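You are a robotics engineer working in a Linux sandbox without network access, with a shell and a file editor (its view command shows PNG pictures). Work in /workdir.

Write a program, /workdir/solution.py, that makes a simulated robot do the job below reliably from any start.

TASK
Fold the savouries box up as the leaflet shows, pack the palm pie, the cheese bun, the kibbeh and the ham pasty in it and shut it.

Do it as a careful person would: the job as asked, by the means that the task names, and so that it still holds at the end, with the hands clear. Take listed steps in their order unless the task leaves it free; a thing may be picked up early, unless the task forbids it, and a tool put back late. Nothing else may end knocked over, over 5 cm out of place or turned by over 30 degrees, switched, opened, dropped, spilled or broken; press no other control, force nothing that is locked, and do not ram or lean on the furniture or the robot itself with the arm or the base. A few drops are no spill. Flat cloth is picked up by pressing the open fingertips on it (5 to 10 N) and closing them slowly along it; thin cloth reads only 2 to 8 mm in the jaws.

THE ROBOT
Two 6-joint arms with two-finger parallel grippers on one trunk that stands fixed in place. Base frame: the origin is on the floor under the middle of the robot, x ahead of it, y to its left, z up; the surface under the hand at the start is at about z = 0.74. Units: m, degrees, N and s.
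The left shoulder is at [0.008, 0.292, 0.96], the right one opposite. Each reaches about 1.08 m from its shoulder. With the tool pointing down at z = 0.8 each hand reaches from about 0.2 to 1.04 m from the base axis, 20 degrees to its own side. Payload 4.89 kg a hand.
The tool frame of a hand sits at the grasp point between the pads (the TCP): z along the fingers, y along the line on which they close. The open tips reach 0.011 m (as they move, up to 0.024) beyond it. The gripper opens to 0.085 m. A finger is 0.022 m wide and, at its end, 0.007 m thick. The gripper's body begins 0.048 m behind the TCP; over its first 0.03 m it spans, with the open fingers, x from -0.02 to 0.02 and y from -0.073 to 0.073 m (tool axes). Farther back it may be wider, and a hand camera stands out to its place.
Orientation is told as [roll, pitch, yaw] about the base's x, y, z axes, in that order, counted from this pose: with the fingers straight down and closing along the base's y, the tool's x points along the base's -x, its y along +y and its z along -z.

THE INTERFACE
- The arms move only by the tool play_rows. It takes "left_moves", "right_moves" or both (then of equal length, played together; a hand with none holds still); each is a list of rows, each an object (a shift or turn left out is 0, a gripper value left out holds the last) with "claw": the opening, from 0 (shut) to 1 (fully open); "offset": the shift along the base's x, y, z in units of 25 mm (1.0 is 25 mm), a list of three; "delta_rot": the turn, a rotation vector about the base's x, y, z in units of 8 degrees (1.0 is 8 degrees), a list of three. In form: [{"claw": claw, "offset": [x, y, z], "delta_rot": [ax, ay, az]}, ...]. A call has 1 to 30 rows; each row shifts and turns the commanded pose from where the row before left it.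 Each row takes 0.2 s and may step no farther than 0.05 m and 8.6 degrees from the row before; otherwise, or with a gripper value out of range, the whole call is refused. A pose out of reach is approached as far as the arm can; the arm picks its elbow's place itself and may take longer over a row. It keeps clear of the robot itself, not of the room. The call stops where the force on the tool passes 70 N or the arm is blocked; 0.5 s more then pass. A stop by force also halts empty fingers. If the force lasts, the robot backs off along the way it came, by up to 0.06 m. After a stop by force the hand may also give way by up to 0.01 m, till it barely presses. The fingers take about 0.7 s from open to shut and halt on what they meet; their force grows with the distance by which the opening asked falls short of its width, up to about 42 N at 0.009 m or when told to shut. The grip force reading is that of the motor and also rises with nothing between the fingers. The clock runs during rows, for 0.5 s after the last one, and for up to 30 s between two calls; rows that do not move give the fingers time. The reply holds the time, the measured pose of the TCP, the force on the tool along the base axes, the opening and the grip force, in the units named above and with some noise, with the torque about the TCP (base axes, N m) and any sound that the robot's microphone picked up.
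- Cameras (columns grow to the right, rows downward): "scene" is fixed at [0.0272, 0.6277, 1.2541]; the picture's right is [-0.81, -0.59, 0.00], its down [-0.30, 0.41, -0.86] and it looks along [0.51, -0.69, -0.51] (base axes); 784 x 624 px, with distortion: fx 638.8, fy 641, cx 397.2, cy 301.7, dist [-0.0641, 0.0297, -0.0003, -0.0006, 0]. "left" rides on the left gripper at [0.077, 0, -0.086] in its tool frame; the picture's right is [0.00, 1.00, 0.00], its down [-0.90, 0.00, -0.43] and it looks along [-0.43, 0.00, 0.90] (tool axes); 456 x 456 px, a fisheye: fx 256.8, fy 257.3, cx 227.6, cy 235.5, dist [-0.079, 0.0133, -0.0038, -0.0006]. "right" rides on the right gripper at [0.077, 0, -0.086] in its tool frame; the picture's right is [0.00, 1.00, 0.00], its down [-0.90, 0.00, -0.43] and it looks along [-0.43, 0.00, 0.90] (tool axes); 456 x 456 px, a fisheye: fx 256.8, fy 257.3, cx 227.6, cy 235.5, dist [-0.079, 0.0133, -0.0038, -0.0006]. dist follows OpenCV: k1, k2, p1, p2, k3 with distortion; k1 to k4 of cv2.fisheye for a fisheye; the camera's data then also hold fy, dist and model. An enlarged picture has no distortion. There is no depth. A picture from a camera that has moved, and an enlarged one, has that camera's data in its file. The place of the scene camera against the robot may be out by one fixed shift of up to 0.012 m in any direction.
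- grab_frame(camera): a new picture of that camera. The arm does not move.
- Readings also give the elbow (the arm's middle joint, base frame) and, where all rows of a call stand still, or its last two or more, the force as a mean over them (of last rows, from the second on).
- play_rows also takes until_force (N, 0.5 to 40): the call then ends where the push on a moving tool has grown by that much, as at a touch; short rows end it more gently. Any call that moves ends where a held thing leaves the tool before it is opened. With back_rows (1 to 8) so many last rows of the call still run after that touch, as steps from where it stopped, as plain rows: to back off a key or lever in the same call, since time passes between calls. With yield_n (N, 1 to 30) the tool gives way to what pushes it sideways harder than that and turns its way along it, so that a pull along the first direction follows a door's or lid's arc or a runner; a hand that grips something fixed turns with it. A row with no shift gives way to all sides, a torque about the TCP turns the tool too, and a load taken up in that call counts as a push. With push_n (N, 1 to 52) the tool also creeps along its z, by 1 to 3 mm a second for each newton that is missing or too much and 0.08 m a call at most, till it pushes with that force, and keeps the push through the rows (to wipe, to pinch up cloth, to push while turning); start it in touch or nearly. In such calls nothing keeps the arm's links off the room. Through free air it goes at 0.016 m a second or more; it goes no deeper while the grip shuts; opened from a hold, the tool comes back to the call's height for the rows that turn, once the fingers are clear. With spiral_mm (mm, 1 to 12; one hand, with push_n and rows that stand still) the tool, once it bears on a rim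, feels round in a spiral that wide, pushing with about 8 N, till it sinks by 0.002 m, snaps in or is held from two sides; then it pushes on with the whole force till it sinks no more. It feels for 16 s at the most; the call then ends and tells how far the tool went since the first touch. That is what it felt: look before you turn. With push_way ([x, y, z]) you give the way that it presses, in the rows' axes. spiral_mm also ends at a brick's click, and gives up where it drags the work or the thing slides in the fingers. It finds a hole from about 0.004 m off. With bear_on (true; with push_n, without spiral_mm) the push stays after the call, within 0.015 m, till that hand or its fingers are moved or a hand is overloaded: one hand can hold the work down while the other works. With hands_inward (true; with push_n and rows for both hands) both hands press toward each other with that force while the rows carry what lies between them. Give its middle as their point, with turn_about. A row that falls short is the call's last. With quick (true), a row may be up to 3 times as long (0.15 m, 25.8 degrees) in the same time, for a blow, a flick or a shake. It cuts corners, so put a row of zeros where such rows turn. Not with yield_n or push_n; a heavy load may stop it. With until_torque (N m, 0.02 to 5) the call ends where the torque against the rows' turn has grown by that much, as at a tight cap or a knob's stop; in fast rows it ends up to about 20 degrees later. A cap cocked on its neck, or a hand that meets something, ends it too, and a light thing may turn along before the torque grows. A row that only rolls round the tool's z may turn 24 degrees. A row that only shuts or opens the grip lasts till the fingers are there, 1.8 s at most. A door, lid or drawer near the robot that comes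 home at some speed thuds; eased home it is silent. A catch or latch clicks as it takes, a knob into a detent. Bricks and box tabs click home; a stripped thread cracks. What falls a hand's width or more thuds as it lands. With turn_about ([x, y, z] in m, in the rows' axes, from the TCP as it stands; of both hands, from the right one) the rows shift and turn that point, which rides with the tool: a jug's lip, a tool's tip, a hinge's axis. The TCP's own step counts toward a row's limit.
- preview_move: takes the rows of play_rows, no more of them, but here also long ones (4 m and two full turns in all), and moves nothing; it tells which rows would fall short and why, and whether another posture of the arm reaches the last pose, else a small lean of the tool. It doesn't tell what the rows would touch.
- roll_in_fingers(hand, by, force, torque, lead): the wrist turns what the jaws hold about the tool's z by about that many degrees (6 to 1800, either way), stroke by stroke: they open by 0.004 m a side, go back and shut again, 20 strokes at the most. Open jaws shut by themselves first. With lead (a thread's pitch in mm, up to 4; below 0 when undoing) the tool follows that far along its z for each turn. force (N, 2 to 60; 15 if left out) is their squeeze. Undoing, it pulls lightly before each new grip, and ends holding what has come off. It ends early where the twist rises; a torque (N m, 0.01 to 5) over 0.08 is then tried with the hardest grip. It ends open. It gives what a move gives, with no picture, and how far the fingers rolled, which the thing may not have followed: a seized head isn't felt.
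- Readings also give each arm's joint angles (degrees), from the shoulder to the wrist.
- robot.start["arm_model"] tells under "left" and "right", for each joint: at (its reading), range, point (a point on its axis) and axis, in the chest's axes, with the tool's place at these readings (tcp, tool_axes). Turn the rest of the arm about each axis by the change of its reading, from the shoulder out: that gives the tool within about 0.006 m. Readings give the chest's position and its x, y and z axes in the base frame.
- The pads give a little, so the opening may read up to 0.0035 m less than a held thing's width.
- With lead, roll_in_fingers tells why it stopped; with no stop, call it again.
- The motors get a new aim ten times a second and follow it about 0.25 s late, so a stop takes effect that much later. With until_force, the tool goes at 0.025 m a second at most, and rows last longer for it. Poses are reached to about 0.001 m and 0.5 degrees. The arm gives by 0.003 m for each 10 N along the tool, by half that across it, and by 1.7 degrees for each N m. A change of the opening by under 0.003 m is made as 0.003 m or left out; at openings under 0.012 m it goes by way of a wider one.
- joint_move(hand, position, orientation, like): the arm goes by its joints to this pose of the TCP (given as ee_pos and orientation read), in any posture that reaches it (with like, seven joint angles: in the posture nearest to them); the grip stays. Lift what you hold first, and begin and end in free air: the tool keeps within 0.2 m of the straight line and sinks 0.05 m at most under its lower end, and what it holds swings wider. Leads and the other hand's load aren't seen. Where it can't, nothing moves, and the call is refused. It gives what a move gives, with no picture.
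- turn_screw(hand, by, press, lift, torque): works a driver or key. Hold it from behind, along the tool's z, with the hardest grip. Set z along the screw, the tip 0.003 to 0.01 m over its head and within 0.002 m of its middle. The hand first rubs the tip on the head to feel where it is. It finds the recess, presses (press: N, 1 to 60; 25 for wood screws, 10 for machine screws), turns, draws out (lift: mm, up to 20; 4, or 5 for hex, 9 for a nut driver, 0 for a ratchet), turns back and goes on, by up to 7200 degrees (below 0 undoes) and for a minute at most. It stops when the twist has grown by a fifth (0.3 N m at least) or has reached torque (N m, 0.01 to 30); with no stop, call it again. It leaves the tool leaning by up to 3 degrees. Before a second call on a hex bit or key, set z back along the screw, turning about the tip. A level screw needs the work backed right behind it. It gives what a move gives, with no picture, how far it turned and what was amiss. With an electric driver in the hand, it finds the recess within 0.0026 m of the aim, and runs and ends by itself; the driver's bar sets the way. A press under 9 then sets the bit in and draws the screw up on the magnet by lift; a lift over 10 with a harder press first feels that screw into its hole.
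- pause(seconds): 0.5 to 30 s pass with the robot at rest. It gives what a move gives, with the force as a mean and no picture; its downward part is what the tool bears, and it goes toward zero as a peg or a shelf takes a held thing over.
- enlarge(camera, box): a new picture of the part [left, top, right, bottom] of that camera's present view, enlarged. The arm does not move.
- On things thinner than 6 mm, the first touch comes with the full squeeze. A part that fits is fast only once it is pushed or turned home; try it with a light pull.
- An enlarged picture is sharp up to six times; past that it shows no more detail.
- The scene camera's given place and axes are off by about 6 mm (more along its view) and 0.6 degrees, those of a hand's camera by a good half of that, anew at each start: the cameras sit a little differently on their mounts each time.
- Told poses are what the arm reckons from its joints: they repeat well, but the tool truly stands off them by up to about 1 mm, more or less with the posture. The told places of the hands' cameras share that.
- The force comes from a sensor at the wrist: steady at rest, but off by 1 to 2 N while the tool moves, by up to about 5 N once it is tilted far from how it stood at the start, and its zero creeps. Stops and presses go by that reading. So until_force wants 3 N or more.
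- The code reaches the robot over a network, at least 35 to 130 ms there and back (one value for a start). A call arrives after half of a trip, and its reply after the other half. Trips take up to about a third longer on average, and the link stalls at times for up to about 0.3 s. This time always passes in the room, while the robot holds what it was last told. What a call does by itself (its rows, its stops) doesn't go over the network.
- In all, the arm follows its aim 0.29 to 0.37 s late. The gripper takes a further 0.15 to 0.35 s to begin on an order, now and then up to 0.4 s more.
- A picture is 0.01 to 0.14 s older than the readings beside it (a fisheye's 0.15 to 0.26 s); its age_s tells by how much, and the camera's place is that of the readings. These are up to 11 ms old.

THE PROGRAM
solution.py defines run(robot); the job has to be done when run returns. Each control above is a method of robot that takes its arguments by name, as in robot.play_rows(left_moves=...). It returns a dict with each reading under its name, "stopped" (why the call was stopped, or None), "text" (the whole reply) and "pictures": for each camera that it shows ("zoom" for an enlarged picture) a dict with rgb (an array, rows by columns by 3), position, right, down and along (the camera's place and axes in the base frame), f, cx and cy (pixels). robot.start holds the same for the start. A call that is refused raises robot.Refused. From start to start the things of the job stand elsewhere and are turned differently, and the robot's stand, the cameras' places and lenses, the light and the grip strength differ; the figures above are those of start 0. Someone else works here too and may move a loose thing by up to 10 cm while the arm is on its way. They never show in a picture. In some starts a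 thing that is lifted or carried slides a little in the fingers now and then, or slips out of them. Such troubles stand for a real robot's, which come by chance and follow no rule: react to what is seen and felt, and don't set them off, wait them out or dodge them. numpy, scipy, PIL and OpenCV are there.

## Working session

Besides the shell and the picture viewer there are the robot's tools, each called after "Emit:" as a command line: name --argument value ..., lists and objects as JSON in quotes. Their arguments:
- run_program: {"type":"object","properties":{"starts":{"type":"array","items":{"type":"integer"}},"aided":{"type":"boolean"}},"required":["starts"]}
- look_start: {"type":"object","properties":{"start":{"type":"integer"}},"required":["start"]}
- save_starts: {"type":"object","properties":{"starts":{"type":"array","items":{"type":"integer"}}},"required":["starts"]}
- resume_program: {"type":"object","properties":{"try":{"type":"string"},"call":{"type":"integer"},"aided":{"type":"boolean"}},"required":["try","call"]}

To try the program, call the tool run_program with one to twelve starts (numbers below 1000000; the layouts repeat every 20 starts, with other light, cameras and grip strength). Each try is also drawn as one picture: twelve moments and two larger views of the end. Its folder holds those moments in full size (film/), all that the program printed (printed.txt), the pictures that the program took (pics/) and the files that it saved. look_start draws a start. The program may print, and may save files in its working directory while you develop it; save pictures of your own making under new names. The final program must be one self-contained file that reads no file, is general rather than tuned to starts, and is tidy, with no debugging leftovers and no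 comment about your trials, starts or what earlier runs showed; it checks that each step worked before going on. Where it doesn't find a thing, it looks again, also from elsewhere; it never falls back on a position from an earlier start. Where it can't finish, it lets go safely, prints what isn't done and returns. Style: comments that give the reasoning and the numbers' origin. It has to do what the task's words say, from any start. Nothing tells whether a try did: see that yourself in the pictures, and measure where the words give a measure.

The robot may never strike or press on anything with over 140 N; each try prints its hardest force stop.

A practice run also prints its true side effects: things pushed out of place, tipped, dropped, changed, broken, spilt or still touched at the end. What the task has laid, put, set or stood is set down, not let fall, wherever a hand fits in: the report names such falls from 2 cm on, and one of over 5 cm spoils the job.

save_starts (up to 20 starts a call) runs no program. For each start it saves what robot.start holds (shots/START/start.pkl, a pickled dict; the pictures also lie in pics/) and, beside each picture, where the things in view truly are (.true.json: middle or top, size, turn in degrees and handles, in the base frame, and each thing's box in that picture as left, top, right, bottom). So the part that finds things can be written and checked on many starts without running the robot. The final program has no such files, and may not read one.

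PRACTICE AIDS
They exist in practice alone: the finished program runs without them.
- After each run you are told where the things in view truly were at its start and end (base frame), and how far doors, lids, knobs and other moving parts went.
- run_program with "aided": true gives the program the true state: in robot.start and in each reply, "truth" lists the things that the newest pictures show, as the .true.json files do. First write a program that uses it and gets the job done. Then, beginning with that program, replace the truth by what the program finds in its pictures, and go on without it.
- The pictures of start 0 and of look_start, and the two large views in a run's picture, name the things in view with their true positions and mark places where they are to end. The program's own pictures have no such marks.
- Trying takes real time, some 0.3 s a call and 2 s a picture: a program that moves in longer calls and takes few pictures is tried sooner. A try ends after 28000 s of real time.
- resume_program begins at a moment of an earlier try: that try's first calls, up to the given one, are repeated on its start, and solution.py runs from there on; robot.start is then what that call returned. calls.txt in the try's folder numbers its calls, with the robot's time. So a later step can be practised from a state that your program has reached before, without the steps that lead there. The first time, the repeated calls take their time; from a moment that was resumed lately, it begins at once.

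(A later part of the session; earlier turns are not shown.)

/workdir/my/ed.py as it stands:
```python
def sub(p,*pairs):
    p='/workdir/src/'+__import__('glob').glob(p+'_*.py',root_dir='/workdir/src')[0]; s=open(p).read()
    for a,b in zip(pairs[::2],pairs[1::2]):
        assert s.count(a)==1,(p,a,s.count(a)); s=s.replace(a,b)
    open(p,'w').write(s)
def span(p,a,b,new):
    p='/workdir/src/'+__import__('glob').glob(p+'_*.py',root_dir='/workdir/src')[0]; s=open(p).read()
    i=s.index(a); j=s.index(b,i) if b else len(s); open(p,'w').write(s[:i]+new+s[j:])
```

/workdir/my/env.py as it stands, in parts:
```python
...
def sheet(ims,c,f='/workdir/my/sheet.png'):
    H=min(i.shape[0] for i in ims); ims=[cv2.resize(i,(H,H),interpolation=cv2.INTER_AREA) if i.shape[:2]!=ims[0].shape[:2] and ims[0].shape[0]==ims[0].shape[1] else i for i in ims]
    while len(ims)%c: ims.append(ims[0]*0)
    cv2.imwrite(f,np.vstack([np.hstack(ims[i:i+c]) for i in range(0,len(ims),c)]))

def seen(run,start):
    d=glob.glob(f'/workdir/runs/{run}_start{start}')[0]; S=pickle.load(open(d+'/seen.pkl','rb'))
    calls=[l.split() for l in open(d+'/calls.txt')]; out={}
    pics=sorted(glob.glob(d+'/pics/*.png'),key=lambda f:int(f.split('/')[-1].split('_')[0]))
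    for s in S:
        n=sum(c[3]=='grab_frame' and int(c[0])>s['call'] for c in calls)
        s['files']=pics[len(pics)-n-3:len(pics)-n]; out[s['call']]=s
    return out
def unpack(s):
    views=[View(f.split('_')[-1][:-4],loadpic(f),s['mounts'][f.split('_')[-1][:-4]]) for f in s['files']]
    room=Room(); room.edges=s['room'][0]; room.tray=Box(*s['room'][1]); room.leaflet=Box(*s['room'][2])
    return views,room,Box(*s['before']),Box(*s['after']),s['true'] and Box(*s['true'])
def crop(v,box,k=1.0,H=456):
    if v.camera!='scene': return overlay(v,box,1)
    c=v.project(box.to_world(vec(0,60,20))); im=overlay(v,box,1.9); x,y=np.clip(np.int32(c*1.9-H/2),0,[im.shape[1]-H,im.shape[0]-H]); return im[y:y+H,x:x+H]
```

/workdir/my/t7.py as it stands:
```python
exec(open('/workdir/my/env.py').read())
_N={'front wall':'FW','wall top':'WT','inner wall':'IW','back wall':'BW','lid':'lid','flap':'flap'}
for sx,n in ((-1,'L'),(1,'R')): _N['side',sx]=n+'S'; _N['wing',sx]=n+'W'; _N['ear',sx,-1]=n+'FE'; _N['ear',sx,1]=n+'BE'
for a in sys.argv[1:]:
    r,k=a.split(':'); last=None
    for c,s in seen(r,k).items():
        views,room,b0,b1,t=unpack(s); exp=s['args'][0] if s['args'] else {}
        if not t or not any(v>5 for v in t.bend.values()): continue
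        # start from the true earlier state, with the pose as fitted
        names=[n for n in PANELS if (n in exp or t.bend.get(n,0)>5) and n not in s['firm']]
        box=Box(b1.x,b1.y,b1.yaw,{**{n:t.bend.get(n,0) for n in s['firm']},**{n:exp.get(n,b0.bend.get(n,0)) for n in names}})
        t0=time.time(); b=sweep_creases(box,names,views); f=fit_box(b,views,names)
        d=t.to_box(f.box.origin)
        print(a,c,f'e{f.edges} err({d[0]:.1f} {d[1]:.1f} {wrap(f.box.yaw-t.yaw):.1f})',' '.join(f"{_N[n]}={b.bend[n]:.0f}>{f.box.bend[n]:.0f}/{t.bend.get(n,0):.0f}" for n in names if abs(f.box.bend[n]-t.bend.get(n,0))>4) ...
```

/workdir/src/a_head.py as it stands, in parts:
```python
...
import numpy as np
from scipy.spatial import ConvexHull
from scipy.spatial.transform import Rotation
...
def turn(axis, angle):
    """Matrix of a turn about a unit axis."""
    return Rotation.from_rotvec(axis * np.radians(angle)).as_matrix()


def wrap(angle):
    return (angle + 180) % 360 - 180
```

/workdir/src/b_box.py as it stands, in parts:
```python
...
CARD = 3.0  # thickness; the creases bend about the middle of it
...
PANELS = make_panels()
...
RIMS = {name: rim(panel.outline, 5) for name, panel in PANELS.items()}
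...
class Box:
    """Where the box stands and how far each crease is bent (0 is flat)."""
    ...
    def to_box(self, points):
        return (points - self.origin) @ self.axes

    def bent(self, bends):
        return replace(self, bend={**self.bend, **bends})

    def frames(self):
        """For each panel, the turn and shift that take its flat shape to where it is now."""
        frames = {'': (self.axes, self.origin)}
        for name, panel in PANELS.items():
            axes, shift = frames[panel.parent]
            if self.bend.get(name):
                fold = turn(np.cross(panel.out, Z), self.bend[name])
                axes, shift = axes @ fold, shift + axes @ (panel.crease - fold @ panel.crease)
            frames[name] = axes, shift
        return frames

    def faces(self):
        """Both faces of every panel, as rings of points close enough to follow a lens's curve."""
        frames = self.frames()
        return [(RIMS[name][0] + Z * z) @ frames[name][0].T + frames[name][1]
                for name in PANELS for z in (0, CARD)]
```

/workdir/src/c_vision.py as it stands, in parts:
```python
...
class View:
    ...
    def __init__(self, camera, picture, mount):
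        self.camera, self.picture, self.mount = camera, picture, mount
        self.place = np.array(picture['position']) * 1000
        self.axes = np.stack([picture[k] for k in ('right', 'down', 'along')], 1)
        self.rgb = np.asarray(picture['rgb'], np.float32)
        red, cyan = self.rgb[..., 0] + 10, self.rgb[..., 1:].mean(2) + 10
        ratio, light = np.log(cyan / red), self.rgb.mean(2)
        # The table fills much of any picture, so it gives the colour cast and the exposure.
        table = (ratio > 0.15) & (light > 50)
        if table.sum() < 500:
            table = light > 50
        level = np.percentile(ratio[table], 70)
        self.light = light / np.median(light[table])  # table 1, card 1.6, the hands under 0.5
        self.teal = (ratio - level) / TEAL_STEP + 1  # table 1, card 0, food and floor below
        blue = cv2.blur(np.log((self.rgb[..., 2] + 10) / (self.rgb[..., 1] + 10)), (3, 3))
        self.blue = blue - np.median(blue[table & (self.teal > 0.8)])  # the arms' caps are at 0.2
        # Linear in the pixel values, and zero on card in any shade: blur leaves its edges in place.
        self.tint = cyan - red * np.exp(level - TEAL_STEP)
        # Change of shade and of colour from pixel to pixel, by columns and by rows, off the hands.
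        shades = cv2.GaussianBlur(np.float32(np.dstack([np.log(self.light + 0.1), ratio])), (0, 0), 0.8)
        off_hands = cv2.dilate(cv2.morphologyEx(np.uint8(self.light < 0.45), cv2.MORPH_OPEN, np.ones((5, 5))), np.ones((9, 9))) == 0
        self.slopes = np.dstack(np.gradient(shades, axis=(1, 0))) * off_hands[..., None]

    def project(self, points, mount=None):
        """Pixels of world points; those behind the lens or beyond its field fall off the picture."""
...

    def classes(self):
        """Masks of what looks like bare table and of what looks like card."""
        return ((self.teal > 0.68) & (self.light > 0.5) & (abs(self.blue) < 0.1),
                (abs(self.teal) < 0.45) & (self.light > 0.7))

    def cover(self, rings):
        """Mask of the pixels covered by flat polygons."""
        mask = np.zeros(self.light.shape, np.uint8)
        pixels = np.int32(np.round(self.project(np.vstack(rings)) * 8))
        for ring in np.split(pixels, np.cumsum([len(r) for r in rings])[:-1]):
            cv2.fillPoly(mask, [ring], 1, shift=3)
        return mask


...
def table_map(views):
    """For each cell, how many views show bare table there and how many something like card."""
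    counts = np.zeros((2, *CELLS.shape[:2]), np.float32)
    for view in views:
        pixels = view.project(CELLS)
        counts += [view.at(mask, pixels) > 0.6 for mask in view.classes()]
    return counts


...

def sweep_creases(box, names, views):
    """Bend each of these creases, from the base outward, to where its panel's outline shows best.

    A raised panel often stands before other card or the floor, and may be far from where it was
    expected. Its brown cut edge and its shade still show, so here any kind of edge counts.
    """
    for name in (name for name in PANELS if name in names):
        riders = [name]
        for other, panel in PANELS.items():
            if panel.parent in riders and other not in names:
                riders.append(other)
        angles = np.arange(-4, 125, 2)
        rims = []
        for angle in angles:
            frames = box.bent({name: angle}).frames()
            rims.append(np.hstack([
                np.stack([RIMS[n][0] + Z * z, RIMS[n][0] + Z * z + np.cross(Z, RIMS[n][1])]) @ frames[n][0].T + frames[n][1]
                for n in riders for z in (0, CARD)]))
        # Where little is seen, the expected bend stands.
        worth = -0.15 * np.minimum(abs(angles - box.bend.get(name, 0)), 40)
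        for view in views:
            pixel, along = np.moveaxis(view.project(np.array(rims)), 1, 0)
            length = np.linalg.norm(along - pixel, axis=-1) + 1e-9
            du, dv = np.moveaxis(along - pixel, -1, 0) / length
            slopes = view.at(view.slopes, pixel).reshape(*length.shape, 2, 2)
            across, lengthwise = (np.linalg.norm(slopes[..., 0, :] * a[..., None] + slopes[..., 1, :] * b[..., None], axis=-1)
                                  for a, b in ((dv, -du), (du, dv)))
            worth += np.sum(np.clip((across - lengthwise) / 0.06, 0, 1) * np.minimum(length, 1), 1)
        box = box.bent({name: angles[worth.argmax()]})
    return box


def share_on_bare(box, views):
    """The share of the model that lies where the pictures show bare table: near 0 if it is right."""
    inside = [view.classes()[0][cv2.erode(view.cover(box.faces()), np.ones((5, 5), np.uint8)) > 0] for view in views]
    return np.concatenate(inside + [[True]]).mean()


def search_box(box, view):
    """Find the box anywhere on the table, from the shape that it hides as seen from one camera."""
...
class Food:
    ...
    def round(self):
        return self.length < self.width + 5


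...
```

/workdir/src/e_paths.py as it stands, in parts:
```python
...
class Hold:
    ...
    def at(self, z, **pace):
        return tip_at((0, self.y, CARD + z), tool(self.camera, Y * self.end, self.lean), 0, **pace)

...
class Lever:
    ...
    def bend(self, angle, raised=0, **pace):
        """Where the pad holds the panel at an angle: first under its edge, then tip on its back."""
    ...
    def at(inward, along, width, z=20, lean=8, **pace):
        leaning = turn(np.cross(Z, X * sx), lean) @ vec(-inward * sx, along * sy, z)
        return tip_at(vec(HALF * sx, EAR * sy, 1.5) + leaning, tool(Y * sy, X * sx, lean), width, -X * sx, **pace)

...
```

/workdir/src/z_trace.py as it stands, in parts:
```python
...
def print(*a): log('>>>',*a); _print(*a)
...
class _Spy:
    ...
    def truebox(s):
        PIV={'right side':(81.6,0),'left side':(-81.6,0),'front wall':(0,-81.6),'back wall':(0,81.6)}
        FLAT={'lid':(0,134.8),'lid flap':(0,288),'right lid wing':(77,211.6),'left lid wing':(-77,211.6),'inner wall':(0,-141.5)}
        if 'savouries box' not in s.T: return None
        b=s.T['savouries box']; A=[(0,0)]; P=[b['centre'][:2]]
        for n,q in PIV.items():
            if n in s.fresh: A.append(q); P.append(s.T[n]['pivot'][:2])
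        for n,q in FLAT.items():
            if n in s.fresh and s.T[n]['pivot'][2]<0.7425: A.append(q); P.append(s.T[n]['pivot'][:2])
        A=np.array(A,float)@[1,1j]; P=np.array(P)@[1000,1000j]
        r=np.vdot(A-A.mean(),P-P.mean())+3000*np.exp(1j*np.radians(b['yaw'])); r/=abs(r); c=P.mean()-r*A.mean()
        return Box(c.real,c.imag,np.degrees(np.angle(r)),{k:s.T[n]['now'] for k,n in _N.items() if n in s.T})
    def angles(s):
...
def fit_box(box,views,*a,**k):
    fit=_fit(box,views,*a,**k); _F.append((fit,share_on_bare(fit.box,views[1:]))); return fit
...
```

```bash
cd /workdir && W=170 ./lg 046 18 'DONE 3' | grep -v "hold:\|let_go\|see#.*[0-9])  0" | head -90; grep -h -A14 "brace" runs/031_start13/log.txt | cut -c1-160; sed -n 1,30p dev/e13.py | cut -c1-220
```

```text
== DONE 3 turn in two ears at call 91, 154s
#92 160s press_edge:1172<lift L(-0 45 3)F(-1 7 40)w0g15.8 R(3 -167 2)F(-2 -18 7)w52g9.8  
#93 164s lift:1182<lock_front L(-0 45 3)F(-1 8 39)w0g16.2 R(3 -150 41)F(-0 -12 8)w50g7.4 IW=35 WT=14 
#96 180s lock_front:1219 L(-0 45 3)F(-2 2 41)w0g15.9 R(3 -106 136)w47 FW=66 IW=19 LFE=90 LS=54 RS=53 WT=19 HANDS 14@56/71
  see#100  [e269 d0.4 b0.002] err(-1.2 1.0 0.1) WT=32/19 IW=6/19 0.6s 
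#103 197s lock_front:1230 L(1 44 3)F(-2 2 40)w0g15.6 R(3 -151 130)w38 LS=61 RS=70 
  see#107  [e219 d0.4 b0.001] err(-0.9 1.1 -0.1) WT=33/19 IW=7/19 0.6s 
#109 210s lock_front:1230 L(2 44 3)F(3 2 39)w0g15.5 R(4 -150 130)w38 |box(2.9 -0.9 1.0) LS=70 
  see#113  [e235 d0.3 b0.002] err(-1.2 0.6 -0.3) WT=33/19 IW=7/19 0.4s 
#115 222s lock_front:1230 L(-2 44 3)F(-5 3 41)w0g16.0 R(3 -151 130)w38 |box(-3.4 -1.7 -1.5)  
  see#119  [e207 d0.6 b0.001] err(-0.8 1.3 -0.3) WT=34/19 IW=8/19 0.4s 
#121 230s lock_front:1233 L(-1 78 110)w85 R(4 -150 130)w38  
  see#125  [e395 d0.3 b0.000] err(-1.4 0.7 -0.3) WT=33/19 IW=7/19 0.4s 
#126 246s lock_front:1235 L(1 78 42)F(0 0 11)w53g2.1 LS=92 RS=92 
#129 260s lock_front:1238 L(1 78 41)F(1 0 10)w54g1.7 R(4 -78 27)F(2 -3 3)w9g15.1 FW=90 IW=116 WT=64 
#130 267s lock_front:1243 L(-55 -78 62)F(-5 2 32)w0g16.5 LS=88 RS=88 HANDS 7@24/29
#131 269s lock_front:1243 L(-55 -78 62)F(-4 2 31)w0g16.5 R(3 -77 26)w11 IW=109 WT=70 HANDS 8@0/6
#132 270s lock_front:1245 L(-55 -78 62)F(-6 4 44)w0g11.1  HANDS 7@0/3
#133 271s lock_front:1245 L(-55 -78 62)F(-7 5 53)w0g11.1  HANDS 8@2/3
#134 272s lock_front:1245 L(-55 -78 62)F(-7 5 61)w0g11.5  HANDS 7@0/2
#135 275s lock_front:1248 L(-50 70 105)w0g16.4 WT=65 HANDS 7@0/10
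#136 280s lock_front:1249 L(-0 260 179)w85 R(3 -138 178)w85 |box(0.7 -6.0 0.2) FW=77 IW=64 LFE=87 RFE=87 RS=81 WT=37 
  see#140  [e549 d0.2 b0.000] err(-0.9 1.1 -0.2) WT=48/37 IW=52/64 LS=80/88 0.4s 
>>> lock the front wall: the tabs of the inner wall did not catch
#141 284s back_off:1123 L(0 265 182)w85 R(7 -132 179)w85  
#142 286s  L(0 261 179)w84 R(0 -140 179)w85 LS=81 
  see#146  [e566 d0.2 b0.000] err(-0.8 0.8 -0.1) WT=52/37 IW=48/64 LFE=78/87 RFE=78/87 0.5s 
  see#151  [e491 d0.3 b0.000] err(-0.3 1.1 -0.4) FW=73/77 WT=51/37 IW=48/64 LFE=78/87 RFE=78/87 0.3s 
  see#158  [e324 d0.2 b0.000] err(-0.2 1.8 -0.5) FW=72/77 WT=50/37 IW=47/64 LFE=78/87 RFE=78/87 0.3s 
  see#162  [e328 d0.2 b0.000] err(0.3 1.8 -0.5) WT=28/37 LFE=78/87 RFE=78/87 0.4s 
#164 306s lock_front:1233 L(1 80 112)w85 R(-0 -151 131)w38  
  see#168  [e522 d0.2 b0.000] err(-0.2 0.8 -0.2) WT=29/37 IW=68/64 LFE=78/87 RFE=78/87 0.3s 
#169 313s lock_front:1235 L(1 80 43)F(1 -1 11)w52g1.7 FW=66 LFE=89 LS=92 RS=92 
   ! 171 stopped in row 4 (right hand): the held thing left the tool; the commanded pose is now the measured one
#172 328s lock_front:1238 L(1 78 41)F(0 1 10)w54g2.4 R(0 -79 27)w9g14.5 FW=90 IW=120 LBE=91 RFE=90 WT=60 
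#173 334s lock_front:1243 L(-54 -77 62)F(-3 4 32)w0g11.3 IW=104 LBE=89 LS=89 RS=89 WT=77 HANDS 7@24/29
   ! 174 heard: click, click
#174 336s lock_front:1243 L(-54 -77 61)F(-2 4 30)w0g11.1 R(0 -78 27)w11g1.4 IW=98 WT=81 HANDS 8@0/6
#175 337s lock_front:1245 L(-54 -77 60)F(-5 4 43)w0g11.6 IW=91 WT=90 HANDS 7@0/3
#176 340s lock_front:1248 L(-49 71 105)w0g14.7  HANDS 8@0/9
#177 345s lock_front:1249 L(-0 260 178)w84 R(1 -140 178)w84  
  see#181  [e669 d0.2 b0.001] err(-0.8 0.4 -0.1) IW=97/90 LFE=78/90 RFE=78/90 0.5s 
== DONE 4 lock the front wall at call 181, 346s
#194 360s press_edge:1172<lift L(-96 241 0)F(-14 5 2)w50g6.8 R(1 166 6)F(2 -1 35)w0g10.9  
   ! 195 stopped in row 4 (left hand): the held thing left the tool; the commanded pose is now the measured one
#196 364s lift:1182<fold L(-84 240 22)w47 R(2 166 6)F(9 -0 36)w0g11.6  
>>> crease a wing: ('wing', -1) slipped off the pad
#197 369s back_off:1123 L(-84 240 170)w59 R(1 166 166)w12  
#198 372s  L(-0 260 179)w85 R(-0 -140 179)w85  
#215 386s press_edge:1172<lift L(-97 240 3)F(-11 2 1)w50g5.5 R(-0 165 6)F(2 -1 35)w0g10.5  
#216 389s lift:1182<fold L(-87 240 25)F(-14 4 3)w50g7.6 R(1 164 6)F(5 -1 35)w0g11.0 LLW=30 
#218 401s fold:1196 L(-56 240 104)w47 R(1 164 6)F(1 -1 36)w0g11.1 LLW=96 
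== DONE 5 crease a wing at call 222, 402s
#223 406s press_edge:1172<lift L(96 240 4)F(12 -1 -0)w50g6.1 R(-1 165 6)F(-4 -4 37)w0g11.2 RLW=2 
#224 410s lift:1182<fold L(87 240 29)F(9 0 1)w49g4.5 R(-1 165 6)F(-5 -3 37)w0g11.5 RLW=36 
#226 421s fold:1196 L(56 240 104)w47 R(-1 165 6)F(1 -2 35)w0g11.0 RLW=97 
== DONE 6 crease a wing at call 230, 422s
#231 428s press_edge:1172<lift L(0 307 4)F(1 13 1)w50g6.9 R(-2 165 6)F(-1 -8 37)w0g10.8  
#232 431s lift:1182<fold L(0 299 27)F(-2 10 3)w50g5.9 R(-2 164 6)F(-1 -8 37)w0g11.4 LF=34 
#233 437s fold:1196 L(-0 294 104)w47 R(-2 165 6)F(2 -1 35)w0g11.2 LF=47 
== DONE 7 crease the flap at call 237, 438s
#251 454s press_edge:1172<raise_lid L(-1 246 6)F(-2 13 4)w86g0.8 R(1 -1 4)F(-1 -5 32)w0g10.9 LF=85 
#253 464s raise_lid:1264 L(-0 258 191)w85 R(1 -0 4)F(-1 -5 32)w0g11.5 LF=48 
#259 470s see:1082<raise_lid L(-0 260 179)w85 R(-0 -139 178)w85  
#264 474s see:1082<raise_lid L(-0 260 179)w85 R(-0 -139 178)w85 BW=17 
  see#268 FAILED [e294 d0.6 b0.202] [e341 d0.4 b0.052] [e341 d0.4 b0.052] [e334 d0.4 b0.051] [e334 d0.4 b0.051] err(0.1 -0.2 -0.4) BW=0/17 lid=0/12 3.1s 
>>> raise the lid: the box is not to be made out
#269 479s back_off:1123 L(-0 260 183)w85 R(-0 -140 180)w85  
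#270 480s  L(-0 260 179)w85 R(-0 -140 179)w84  
#275 483s see:1082 L(-0 260 179)w85 R(-0 -140 179)w84  
#280 486s see:1082 L(-0 260 179)w85 R(-0 -140 179)w84  
  see#284 FAILED [e377 d0.3 b0.133] [e382 d0.3 b0.129] [e379 d0.3 b0.129] [e376 d0.3 b0.127] [e377 d0.3 b0.127] err(0.1 -0.2 -0.4) BW=0/17 lid=0/12 2.6s 
>>> raise the lid: the box is not to be made out
#285 491s back_off:1123 L(-0 260 182)w85 R(-0 -139 182)w85  
#286 492s  L(-0 260 179)w85 R(0 -140 179)w84  
#291 495s see:1082 L(-0 260 179)w85 R(0 -140 179)w84  
#296 498s see:1082 L(-0 260 179)w85 R(0 -140 179)w84  
  see#300 FAILED [e382 d0.3 b0.133] [e369 d0.3 b0.124] [e366 d0.3 b0.124] [e367 d0.3 b0.126] [e367 d0.3 b0.126] err(0.1 -0.2 -0.4) BW=0/17 lid=0/12 2.7s 
>>> raise the lid: the box is not to be made out
#301 503s back_off:1123 L(-0 260 182)w85 R(0 -140 182)w85  
#302 504s  L(-0 260 179)w85 R(1 -140 179)w84  
#307 507s see:1082 L(-0 260 179)w85 R(0 -140 179)w84  
#312 510s see:1082 L(-0 260 179)w85 R(0 -140 179)w84  
  see#316 FAILED [e389 d0.3 b0.131] [e392 d0.3 b0.121] [e394 d0.3 b0.116] [e379 d0.3 b0.132] [e380 d0.3 b0.132] err(0.1 -0.2 -0.4) BW=0/17 lid=0/12 2.6s 
>>> raise the lid: the box is not to be made out
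#317 514s back_off:1123 L(-0 260 182)w85 R(0 -140 181)w85  
>>> Not done: raise the lid, pack the palm pie, pack the cheese bun, pack the kibbeh, pack the ham pasty, shut the lid
#4 169s unbraced (0.5 -78.0 25.9) F(-4.1 -5.3 23.9) w9  
   ! hands 7 mm apart in row 19/21
#5 174s p1 (-55.4 -77.0 63.3) F(-4.0 3.5 21.4) w0 IW=114 WT=66 
   ! hands 8 mm apart in row 0/3
   ! heard: click, click
#6 175s p2 (-55.2 -76.9 61.9) F(-4.8 4.1 32.1) w0 IW=100 WT=81 
#7 178s loose (0.7 -78.3 23.6) F(-1.1 0.4 0.7) w11 IW=91 WT=89 
   ! hands 8 mm apart in row 1/3
#8 179s p3 (-54.7 -77.3 60.8) F(-6.6 3.9 43.7) w0 IW=86 WT=95 
   ! hands 7 mm apart in row 0/6
#9 182s off (-109.9 -40.6 139.6) F(0.7 0.4 0.5) w0  
#10 186s open (0.3 -78.3 113.0) F(-0.7 -0.2 -0.3) w70  
#13 188s end  
def run(robot):
    g=Rig(robot); g.sc=g.look('scene'); g.fix(); F,B='right','left'
    g.mini('start',F)
    g.go({F:[dict(d=-Z*6,n=4),{},{}]}); g.mini('slide',F); print(g.r[F+'_finger_force'])
    if g.ang('wall top')<85:
        g.go({F:[dict(d=-Z*6,n=4),{},{}]}); g.mini('slide',F); print(g.r[F+'_finger_force'])
    if g.ang('wall top')<85:
        g.go({B:[dict(d=Z*20,step=8),dict(d=Z*80)]}); g.sync([B]); g.mini('unbraced',F)
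        R=tool(-X,-X,30)
        g.go({B:[g.at((-110,40,140),R,0),g.at((-90,-77,120),R,0),g.at((-55,-77,68),R,0),g.at((-55,-77,56,),R,0,step=4),{}]}); g.mini('p1',B)
        g.go({B:[g.at((-55,-77,50,),R,0,step=3),{}]}); g.mini('p2',B)
        g.go({F:[dict(w=11,n=4),{},{}]}); g.mini('loose',F)
        g.go({B:[g.at((-55,-77,44,),R,0,step=3),{}]}); g.mini('p3',B)
        g.go({B:[g.at((-55,-77,70,),R,0,step=10),g.at((-110,-40,140),R,0)]}); g.mini('off',B)
    g.go({F:[dict(w=30,n=3),dict(w=70,n=3),dict(d=Z*90,step=20)]}); g.mini('open',F)
    g.go({F:[g.at((0,-200,130),tool(X),47)]})
    g.snap(); g.look('scene'); g.mini('end')
```

```bash
cd /workdir && cat > my/t8.py <<'EOF'
exec(open('/workdir/my/env.py').read())
r,k,c=sys.argv[1].split(':'); s=seen(r,k)[int(c)]; views,room,b0,b1,t=unpack(s); exp=s['args'][0] if s['args'] else {}
box=b0.bent(exp); loose=[n for n,a in box.bend.items() if a and n not in s['firm']]
rough=replace(fit_box(box,views,loose,slack=10).box,bend=box.bend); sw=sweep_creases(rough,exp,views); f=fit_box(sw,views,loose)
print(t.to_box(rough.origin),rough.yaw-t.yaw); print({n:(round(sw.bend[n]),round(f.box.bend[n]),t.bend.get(n)) for n in loose},f.edges,[share_on_bare(f.box,[v]) for v in views])
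sheet([crop(v,f.box) for v in views]+[crop(v,t) for v in views],3)
EOF
python3 my/t8.py 046:18:268
```

```text
[0.  0.3 0. ] -0.4002579649713891
{('ear', -1, 1): (86, 86, 88.9), ('ear', 1, 1): (88, 88, 90.1), ('wing', -1): (95, 95, 96.0), ('wing', 1): (99, 99, 97.0), 'flap': (44, 44, 47.5), 'back wall': (92, 92, 16.8), 'lid': (94, 92, 11.9)} 334 [np.float64(9.411764705882353e-05), np.float64(0.00011676786548341896), np.float64(0.07624985699576707)]
```

View /workdir/my/sheet.png

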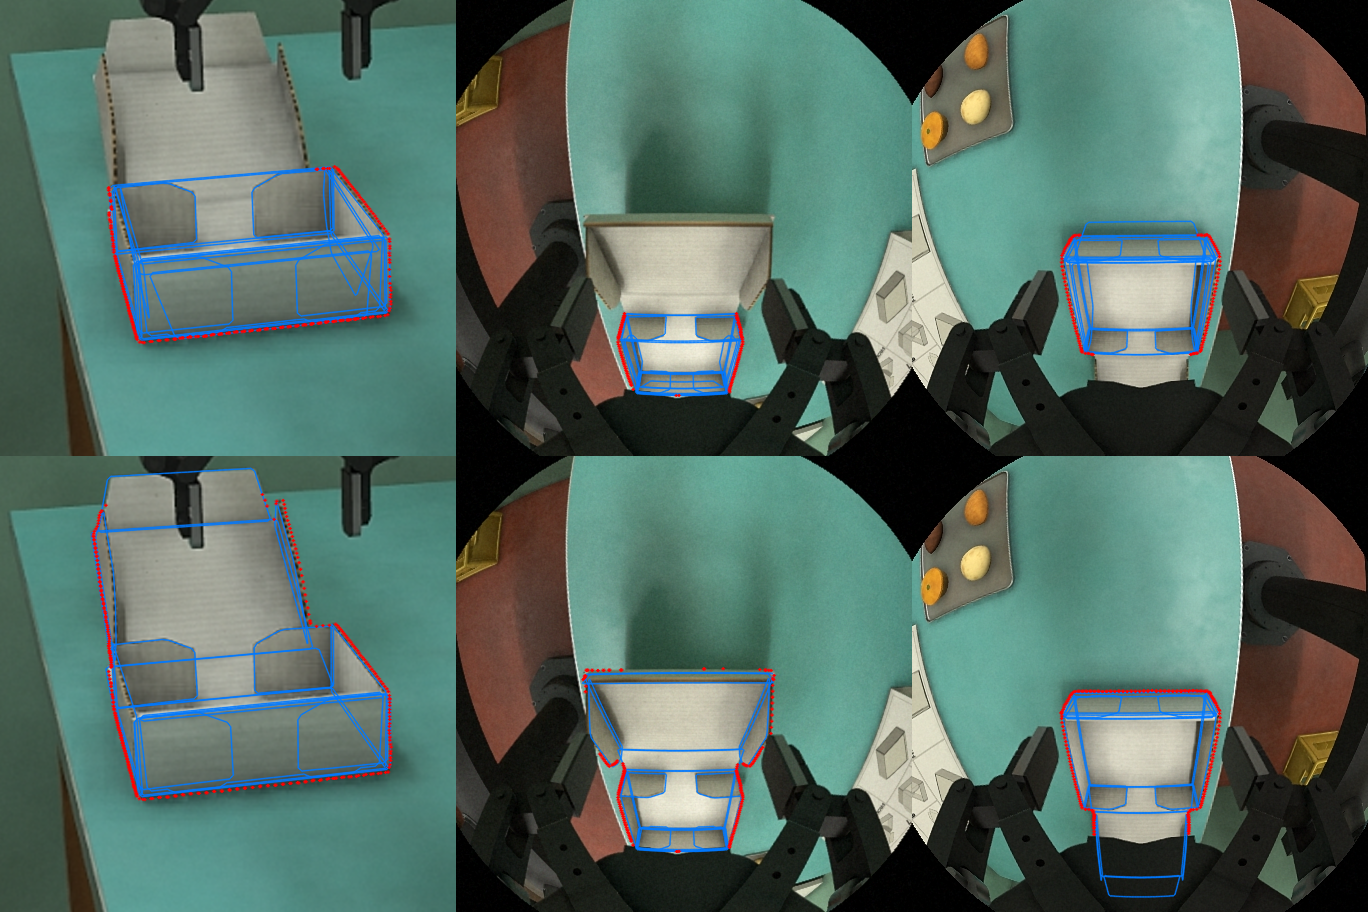

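```bash
cd /workdir && python3 - <<'EOF'
exec(open('my/ed.py').read())
span('c','def sweep_creases','def share_on_bare','''def sweep_creases(box, names, views):
    """Bend each of these creases, from the base outward, to where its panel's outline shows best.

    A raised panel often stands before other card or the floor, and may be far from where it was
    expected. Its brown cut edge and its shade still show, so here any kind of edge counts.
    """
    unknown = [name for name in PANELS if name in names]
    while unknown:
        name = unknown.pop(0)
        riders, adrift = [name], set(unknown)
        for other, panel in PANELS.items():
            if panel.parent in adrift:
                adrift.add(other)
            elif panel.parent in riders and other not in adrift:
                riders.append(other)
        angles = np.arange(-4, 125, 2)
        rims = np.array([box.bent({name: angle}).rims(riders) for angle in angles])
        settled = box.rims([other for other in PANELS if other not in (*riders, *adrift)])
        # Where little is seen, the expected bend stands.
        worth = -0.15 * np.minimum(abs(angles - box.bend.get(name, 0)), 40)
        for view in views:
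            # An edge that another panel accounts for says little, and bare table speaks against.
            explained = np.zeros(view.light.shape, np.uint8)
            ends = np.stack([settled[0] + (settled[1] - settled[0]) * mm for mm in (-2.5, 2.5)], 1)
            cv2.polylines(explained, np.int32(np.round(view.project(ends))), False, 1, 4)
            pixel, along = np.moveaxis(view.project(rims), 1, 0)
            length = np.linalg.norm(along - pixel, axis=-1) + 1e-9
            way = (along - pixel) / length[..., None]
            slopes = view.at(view.slopes, pixel).reshape(*length.shape, 2, 2)
            across, lengthwise = (np.linalg.norm(np.einsum('...i,...ij->...j', w, slopes), axis=-1)
                                  for w in (way[..., ::-1] * (1, -1), way))
            edge = np.clip((across - lengthwise) / 0.06, 0, 1)
            evidence = edge * (1 - 0.7 * view.at(explained, pixel)) - (1 - edge) * view.at(view.classes()[0], pixel)
            worth += np.sum(evidence * np.minimum(length, 1), 1)
        box = box.bent({name: angles[worth.argmax()]})
    return box


''')
sub('b','''    def faces(self):''','''    def rims(self, names):
        """Points round both faces of these panels, and for each a point 1 mm further round."""
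        frames = self.frames()
        return np.hstack([np.stack([RIMS[name][0] + Z * z, RIMS[name][0] + Z * z + np.cross(Z, RIMS[name][1])])
                          @ frames[name][0].T + frames[name][1] for name in names for z in (0, CARD)])

    def faces(self):''')
EOF
python3 my/t8.py 046:18:268; python3 my/t7.py 046:18 046:13 046:0 045:13 044:13| grep = | cut -c1-150 | awk '{s=$0; gsub(/(WT|IW)=[^ ]* /,"",s); if (s ~ /=/) print}'
```

```text
[0.  0.3 0. ] -0.4002579649713891
{('ear', -1, 1): (86, 86, 88.9), ('ear', 1, 1): (88, 88, 90.1), ('wing', -1): (95, 93, 96.0), ('wing', 1): (99, 97, 97.0), 'flap': (44, 41, 47.5), 'back wall': (14, 15, 16.8), 'lid': (16, 14, 11.9)} 550 [np.float64(5.3960716598316424e-05), np.float64(3.913894324853229e-05), np.float64(4.342539517109606e-05)]
046:18 100 e270 err(-1.2 1.0 0.0) WT=34>34/19 IW=4>4/19 RFE=86>86/90 0.5s
046:18 107 e207 err(-2.0 0.8 -0.3) RBE=96>96/90 0.4s
046:18 113 e225 err(-2.1 0.3 -0.5) RBE=98>98/90 0.4s
046:18 119 e189 err(0.1 1.4 -0.3) WT=14>14/19 RFE=82>82/90 0.5s
046:18 140 e555 err(-0.9 1.1 -0.2) WT=50>50/37 IW=50>50/64 LS=80>80/88 LFE=74>74/87 0.5s
046:18 146 e566 err(-0.9 0.8 -0.2) WT=50>50/37 IW=50>50/64 LFE=76>76/87 0.5s
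046:18 151 e491 err(-0.2 1.2 -0.4) IW=60>60/64 LFE=74>74/87 0.5s
046:18 158 e325 err(-0.2 1.8 -0.5) WT=22>20/37 IW=78>76/64 LFE=74>74/87 RFE=82>82/87 0.5s
046:18 162 e339 err(-0.1 1.6 -0.5) WT=26>25/37 IW=74>73/64 LFE=74>74/87 0.5s
046:18 168 e523 err(-0.3 0.8 -0.2) WT=28>29/37 IW=72>72/64 LFE=72>72/87 0.5s
046:18 181 e653 err(-0.8 0.4 -0.1) IW=86>86/90 LFE=82>83/90 RFE=82>82/90 0.5s
046:18 268 e439 err(-0.8 0.4 -0.2) BW=92>92/17 lid=116>113/12 flap=124>124/48 LW=90>91/96 RW=124>124/97 0.4s
046:18 284 e540 err(-0.8 -0.1 -0.2) BW=92>91/17 lid=116>113/12 flap=124>124/48 LW=90>91/96 RW=124>124/97 0.4s
046:18 300 e536 err(-0.9 -0.0 -0.1) BW=92>91/17 lid=116>113/12 flap=124>124/48 LW=92>92/96 RW=120>120/97 0.5s
046:18 316 e445 err(-0.8 0.2 -0.2) BW=92>91/17 lid=116>113/12 flap=124>124/48 LW=92>91/96 RW=124>124/97 0.4s
046:13 113 e258 err(0.3 -0.6 -0.0) LFE=84>84/90 0.5s
046:13 135 e450 err(0.2 -1.1 0.1) WT=10>10/37 IW=84>84/64 LFE=80>80/87 RS=80>80/88 RFE=78>78/87 0.5s
046:13 146 e357 err(0.2 -0.8 0.1) FW=68>72/77 WT=52>54/37 IW=42>43/64 LFE=78>78/87 RFE=74>74/87 0.4s
046:13 153 e201 err(0.3 -0.9 0.0) FW=96>96/76 WT=120>120/37 IW=50>50/64 LFE=82>82/87 0.5s
046:13 157 e202 err(0.3 -0.9 0.0) FW=96>96/76 WT=118>118/37 IW=52>52/64 LFE=80>80/87 RFE=72>72/87 RBE=82>82/88 0.5s
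046:13 163 e414 err(0.4 -0.6 0.2) WT=12>13/37 IW=92>92/64 LFE=76>76/87 0.5s
046:13 178 e448 err(0.3 -1.0 0.2) WT=34>34/38 LS=82>82/88 RFE=80>80/88 0.5s
046:13 184 e450 err(0.2 -0.8 0.3) WT=32>32/38 IW=72>72/67 LS=82>82/88 0.4s
046:0 104 e499 err(-0.7 1.0 -0.2) RBE=94>94/89 0.3s
046:0 113 e512 err(-0.5 1.1 -0.2) WT=20>20/13 IW=20>18/24 RBE=94>94/89 0.4s
046:0 120 e434 err(-0.8 1.5 -0.1) WT=18>19/13 IW=16>17/24 RBE=94>94/89 0.4s
046:0 141 e608 err(-1.1 1.1 -0.2) FW=92>92/61 WT=86>86/36 IW=78>78/65 RS=74>75/88 0.4s
046:0 147 e718 err(-1.1 1.1 -0.2) WT=12>15/36 IW=82>84/65 RS=74>75/88 0.4s
046:0 152 e502 err(-0.8 1.1 -0.3) FW=96>96/61 WT=18>18/36 IW=96>96/65 RFE=60>59/86 0.5s
046:0 159 e352 err(-1.0 1.2 -0.4) FW=92>92/61 WT=100>100/36 IW=74>74/65 RFE=80>80/86 0.5s
046:0 163 e350 err(-1.0 1.3 -0.2) FW=92>91/61 IW=34>34/65 RFE=60>60/86 0.4s
046:0 184 e619 err(-1.1 1.2 -0.2) FW=94>94/62 WT=82>82/37 IW=34>34/65 RS=76>76/88 0.5s
046:0 190 e727 err(-1.1 1.3 -0.2) WT=2>5/37 IW=94>96/65 RS=76>76/88 0.5s
045:13 123 e373 err(0.1 -1.0 0.1) WT=-4>-4/58 IW=66>66/2 RFE=94>94/90 0.4s
045:13 128 e259 err(-0.1 -1.5 -0.0) FW=68>69/62 WT=42>42/58 0.3s
045:13 135 e207 err(0.1 -1.4 -0.0) FW=72>72/62 WT=32>32/58 0.3s
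045:13 141 e407 err(0.7 -0.8 0.3) WT=10>10/58 IW=58>58/2 RFE=94>94/90 0.4s
```

```bash
cd /workdir && python3 - <<'EOF'
exec(open('my/ed.py').read())
span('c','def sweep_creases','def share_on_bare','''def outline_evidence(view, rims, settled):
    """How well a picture shows each of many outlines (from Box.rims), in mm of clear edge.

    A raised panel often stands before other card or the floor. Its brown cut edge and its shade
    still show, so any kind of edge counts, but little where the `settled` panels account for it.
    """
    explained = np.zeros(view.light.shape, np.uint8)
    dashes = np.stack([settled[0] + (settled[1] - settled[0]) * mm for mm in (-2.5, 2.5)], 1)
    cv2.polylines(explained, np.int32(np.round(view.project(dashes))), False, 1, 4)
    pixel, along = np.moveaxis(view.project(rims), 1, 0)
    length = np.linalg.norm(along - pixel, axis=-1) + 1e-9
    way = (along - pixel) / length[..., None]
    slopes = view.at(view.slopes, pixel).reshape(*length.shape, 2, 2)
    across, lengthwise = (np.linalg.norm(np.einsum('...i,...ij->...j', w, slopes), axis=-1)
                          for w in (way[..., ::-1] * (1, -1), way))
    edge = np.clip((across - lengthwise) / 0.06, 0, 1)
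    evidence = edge * (1 - 0.7 * view.at(explained, pixel)) - (1 - edge) * view.at(view.bare, pixel)
    return np.sum(evidence * np.minimum(length, 1), 1) * 2.5


def sweep_creases(box, names, views):
    """Bend these creases, from the base outward, to where their panels' outlines show best.

    A narrow wall is easily mistaken, so four guesses are kept for the next panel to decide.
    """
    unknown, guesses, angles = [name for name in PANELS if name in names], [(0, box)], np.arange(-4, 125, 1.5)
    while unknown:
        name = unknown.pop(0)
        riders, adrift = [name], set(unknown)
        for other, panel in PANELS.items():
            if panel.parent in adrift:
                adrift.add(other)
            elif panel.parent in riders and other not in adrift:
                riders.append(other)
        further = []
        for score, guess in guesses:
            rims = np.array([guess.bent({name: angle}).rims(riders) for angle in angles])
            settled = guess.rims([other for other in PANELS if other not in (*riders, *adrift)])
            worth = score + sum(outline_evidence(view, rims, settled) for view in views)
            # Where little is seen, the expected bend stands.
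            worth -= 1.2 * np.minimum(abs(angles - box.bend.get(name, 0)), 40)
            peaks = np.flatnonzero(worth == maximum_filter1d(worth, 7))
            further += [(worth[i], guess.bent({name: angles[i]})) for i in peaks]
        guesses = sorted(further, key=lambda entry: -entry[0])[:4 if adrift else 1]
    return guesses[0][1]


''')
span('c','    def classes(self)','    def cover','')
sub('c','''        # Linear in the pixel''','''        self.bare = (self.teal > 0.68) & (self.light > 0.5) & (abs(self.blue) < 0.1)
        self.card = (abs(self.teal) < 0.45) & (self.light > 0.7)
        # Linear in the pixel''','for mask in view.classes()]','for mask in (view.bare, view.card)]','view.classes()[0][cv2','view.bare[cv2')
sub('a','from scipy.spatial import C','from scipy.ndimage import maximum_filter1d\nfrom scipy.spatial import C')
sub('b','''            if self.bend.get(name):
                fold = turn(np.cross(panel.out, Z), self.bend[name])
''','''            # The two creases of the wall top are too close to be told apart: they share one value.
            angle = self.bend.get('wall top' if name == 'inner wall' else name)
            if angle:
                fold = turn(np.cross(panel.out, Z), angle)
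''')
sub('z',"{k:s.T[n]['now'] for k,n in _N.items() if n in s.T})","{k:(s.T[n]['now']+s.T['inner wall']['now'])/2 if k=='wall top' and 'inner wall' in s.T else s.T[n]['now'] for k,n in _N.items() if n in s.T and k!='inner wall'})")
s=open('my/env.py').read()
s=s.replace("    return views,room,Box(*s['before'])","""    for k in('before','after','true'):
        if s[k] and 'inner wall' in s[k][3]: s[k][3]['wall top']=(s[k][3].pop('inner wall')+s[k][3].get('wall top',0))/2
    if s['args'] and 'inner wall' in s['args'][0]: e=s['args'][0]; e['wall top']=(e.pop('inner wall')+e['wall top'])/2
    return views,room,Box(*s['before'])""")
open('my/env.py','w').write(s)
EOF
cat > my/t7.py <<'EOF'
exec(open('/workdir/my/env.py').read())
_N={'front wall':'FW','wall top':'WT','back wall':'BW','lid':'lid','flap':'flap'}
for sx,n in ((-1,'L'),(1,'R')): _N['side',sx]=n+'S'; _N['wing',sx]=n+'W'; _N['ear',sx,-1]=n+'FE'; _N['ear',sx,1]=n+'BE'
G=[('front wall','wall top',('side',-1),('side',1)),('back wall','lid')]
for a in sys.argv[1:]:
    r,k=a.split(':')
    for c,s in seen(r,k).items():
        views,room,b0,b1,t=unpack(s); exp=dict(s['args'][0]) if s['args'] else {}
        if not t or not exp: continue
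        if len(exp)>6 or c>268: # recovery: only the step's creases, from a wrong belief
            exp={n:0 for n in (G[1] if t.bend.get('lid',0)>5 else G[0][:2])}
        box=Box(b1.x,b1.y,b1.yaw,{**{n:v for n,v in t.bend.items() if v>5},**exp}); names=[n for n,v in box.bend.items() if n not in s['firm']]
        t0=time.time(); b=sweep_creases(box,exp,views); f=fit_box(b,views,names)
        d=t.to_box(f.box.origin); o=' '.join(f"{_N[n]}={exp.get(n,-1):.0f}>{b.bend[n]:.0f}>{f.box.bend[n]:.0f}/{t.bend.get(n,0):.0f}" for n in names if abs(f.box.bend[n]-t.bend.get(n,0))>4)
        if o or len(exp)>2: print(a,c,f'e{f.edges} err({d[0]:.1f} {d[1]:.1f} {wrap(f.box.yaw-t.yaw):.1f})',o,f'{time.time()-t0:.1f}s')
EOF
python3 my/t7.py 046:18 046:13 046:0 045:13 044:13 044:0 045:0
```

```text
046:18 100 e293 err(-1.3 1.0 0.0)  1.0s
046:18 140 e551 err(-0.9 1.1 -0.2) LS=91>80>80/88 0.9s
046:18 162 e328 err(0.2 1.7 -0.5)  1.1s
046:18 181 e647 err(-0.8 0.4 -0.1)  1.0s
046:18 268 e612 err(-0.6 0.2 -0.5) flap=-1>48>43/48 0.6s
046:13 99 e337 err(0.2 -0.6 0.2)  1.0s
046:13 135 e447 err(0.2 -1.2 0.1) RS=91>82>80/88 1.0s
046:13 141 e441 err(0.1 -1.0 0.1) WT=0>18>18/51 0.5s
046:13 157 e235 err(0.4 -0.9 0.0)  1.0s
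046:13 178 e445 err(0.2 -1.1 0.2) WT=90>38>39/53 LS=91>83>82/88 1.0s
046:13 184 e444 err(0.1 -0.8 0.2) WT=0>40>40/53 0.5s
046:0 113 e513 err(-0.6 1.0 -0.2)  1.0s
046:0 141 e675 err(-1.1 1.0 -0.2) RS=91>76>75/88 1.0s
046:0 147 e681 err(-0.9 1.0 -0.2) RS=-1>88>75/88 0.4s
046:0 163 e410 err(-1.0 1.2 -0.2)  1.0s
046:0 184 e713 err(-1.1 1.1 -0.2) WT=90>47>45/51 RS=91>77>76/88 0.9s
046:0 190 e715 err(-0.9 1.2 -0.2) WT=0>38>40/51 RS=-1>88>77/88 0.4s
044:13 117 e452 err(-0.0 -0.8 0.1)  0.9s
044:13 129 e466 err(-0.5 -0.7 -0.0)  0.9s
044:0 55 e619 err(-0.2 1.0 -0.2)  0.6s
045:0 85 e665 err(-0.2 1.3 -0.1)  0.9s
045:0 161 e686 err(-1.4 1.0 -0.3) RS=91>72>72/88 1.0s
```

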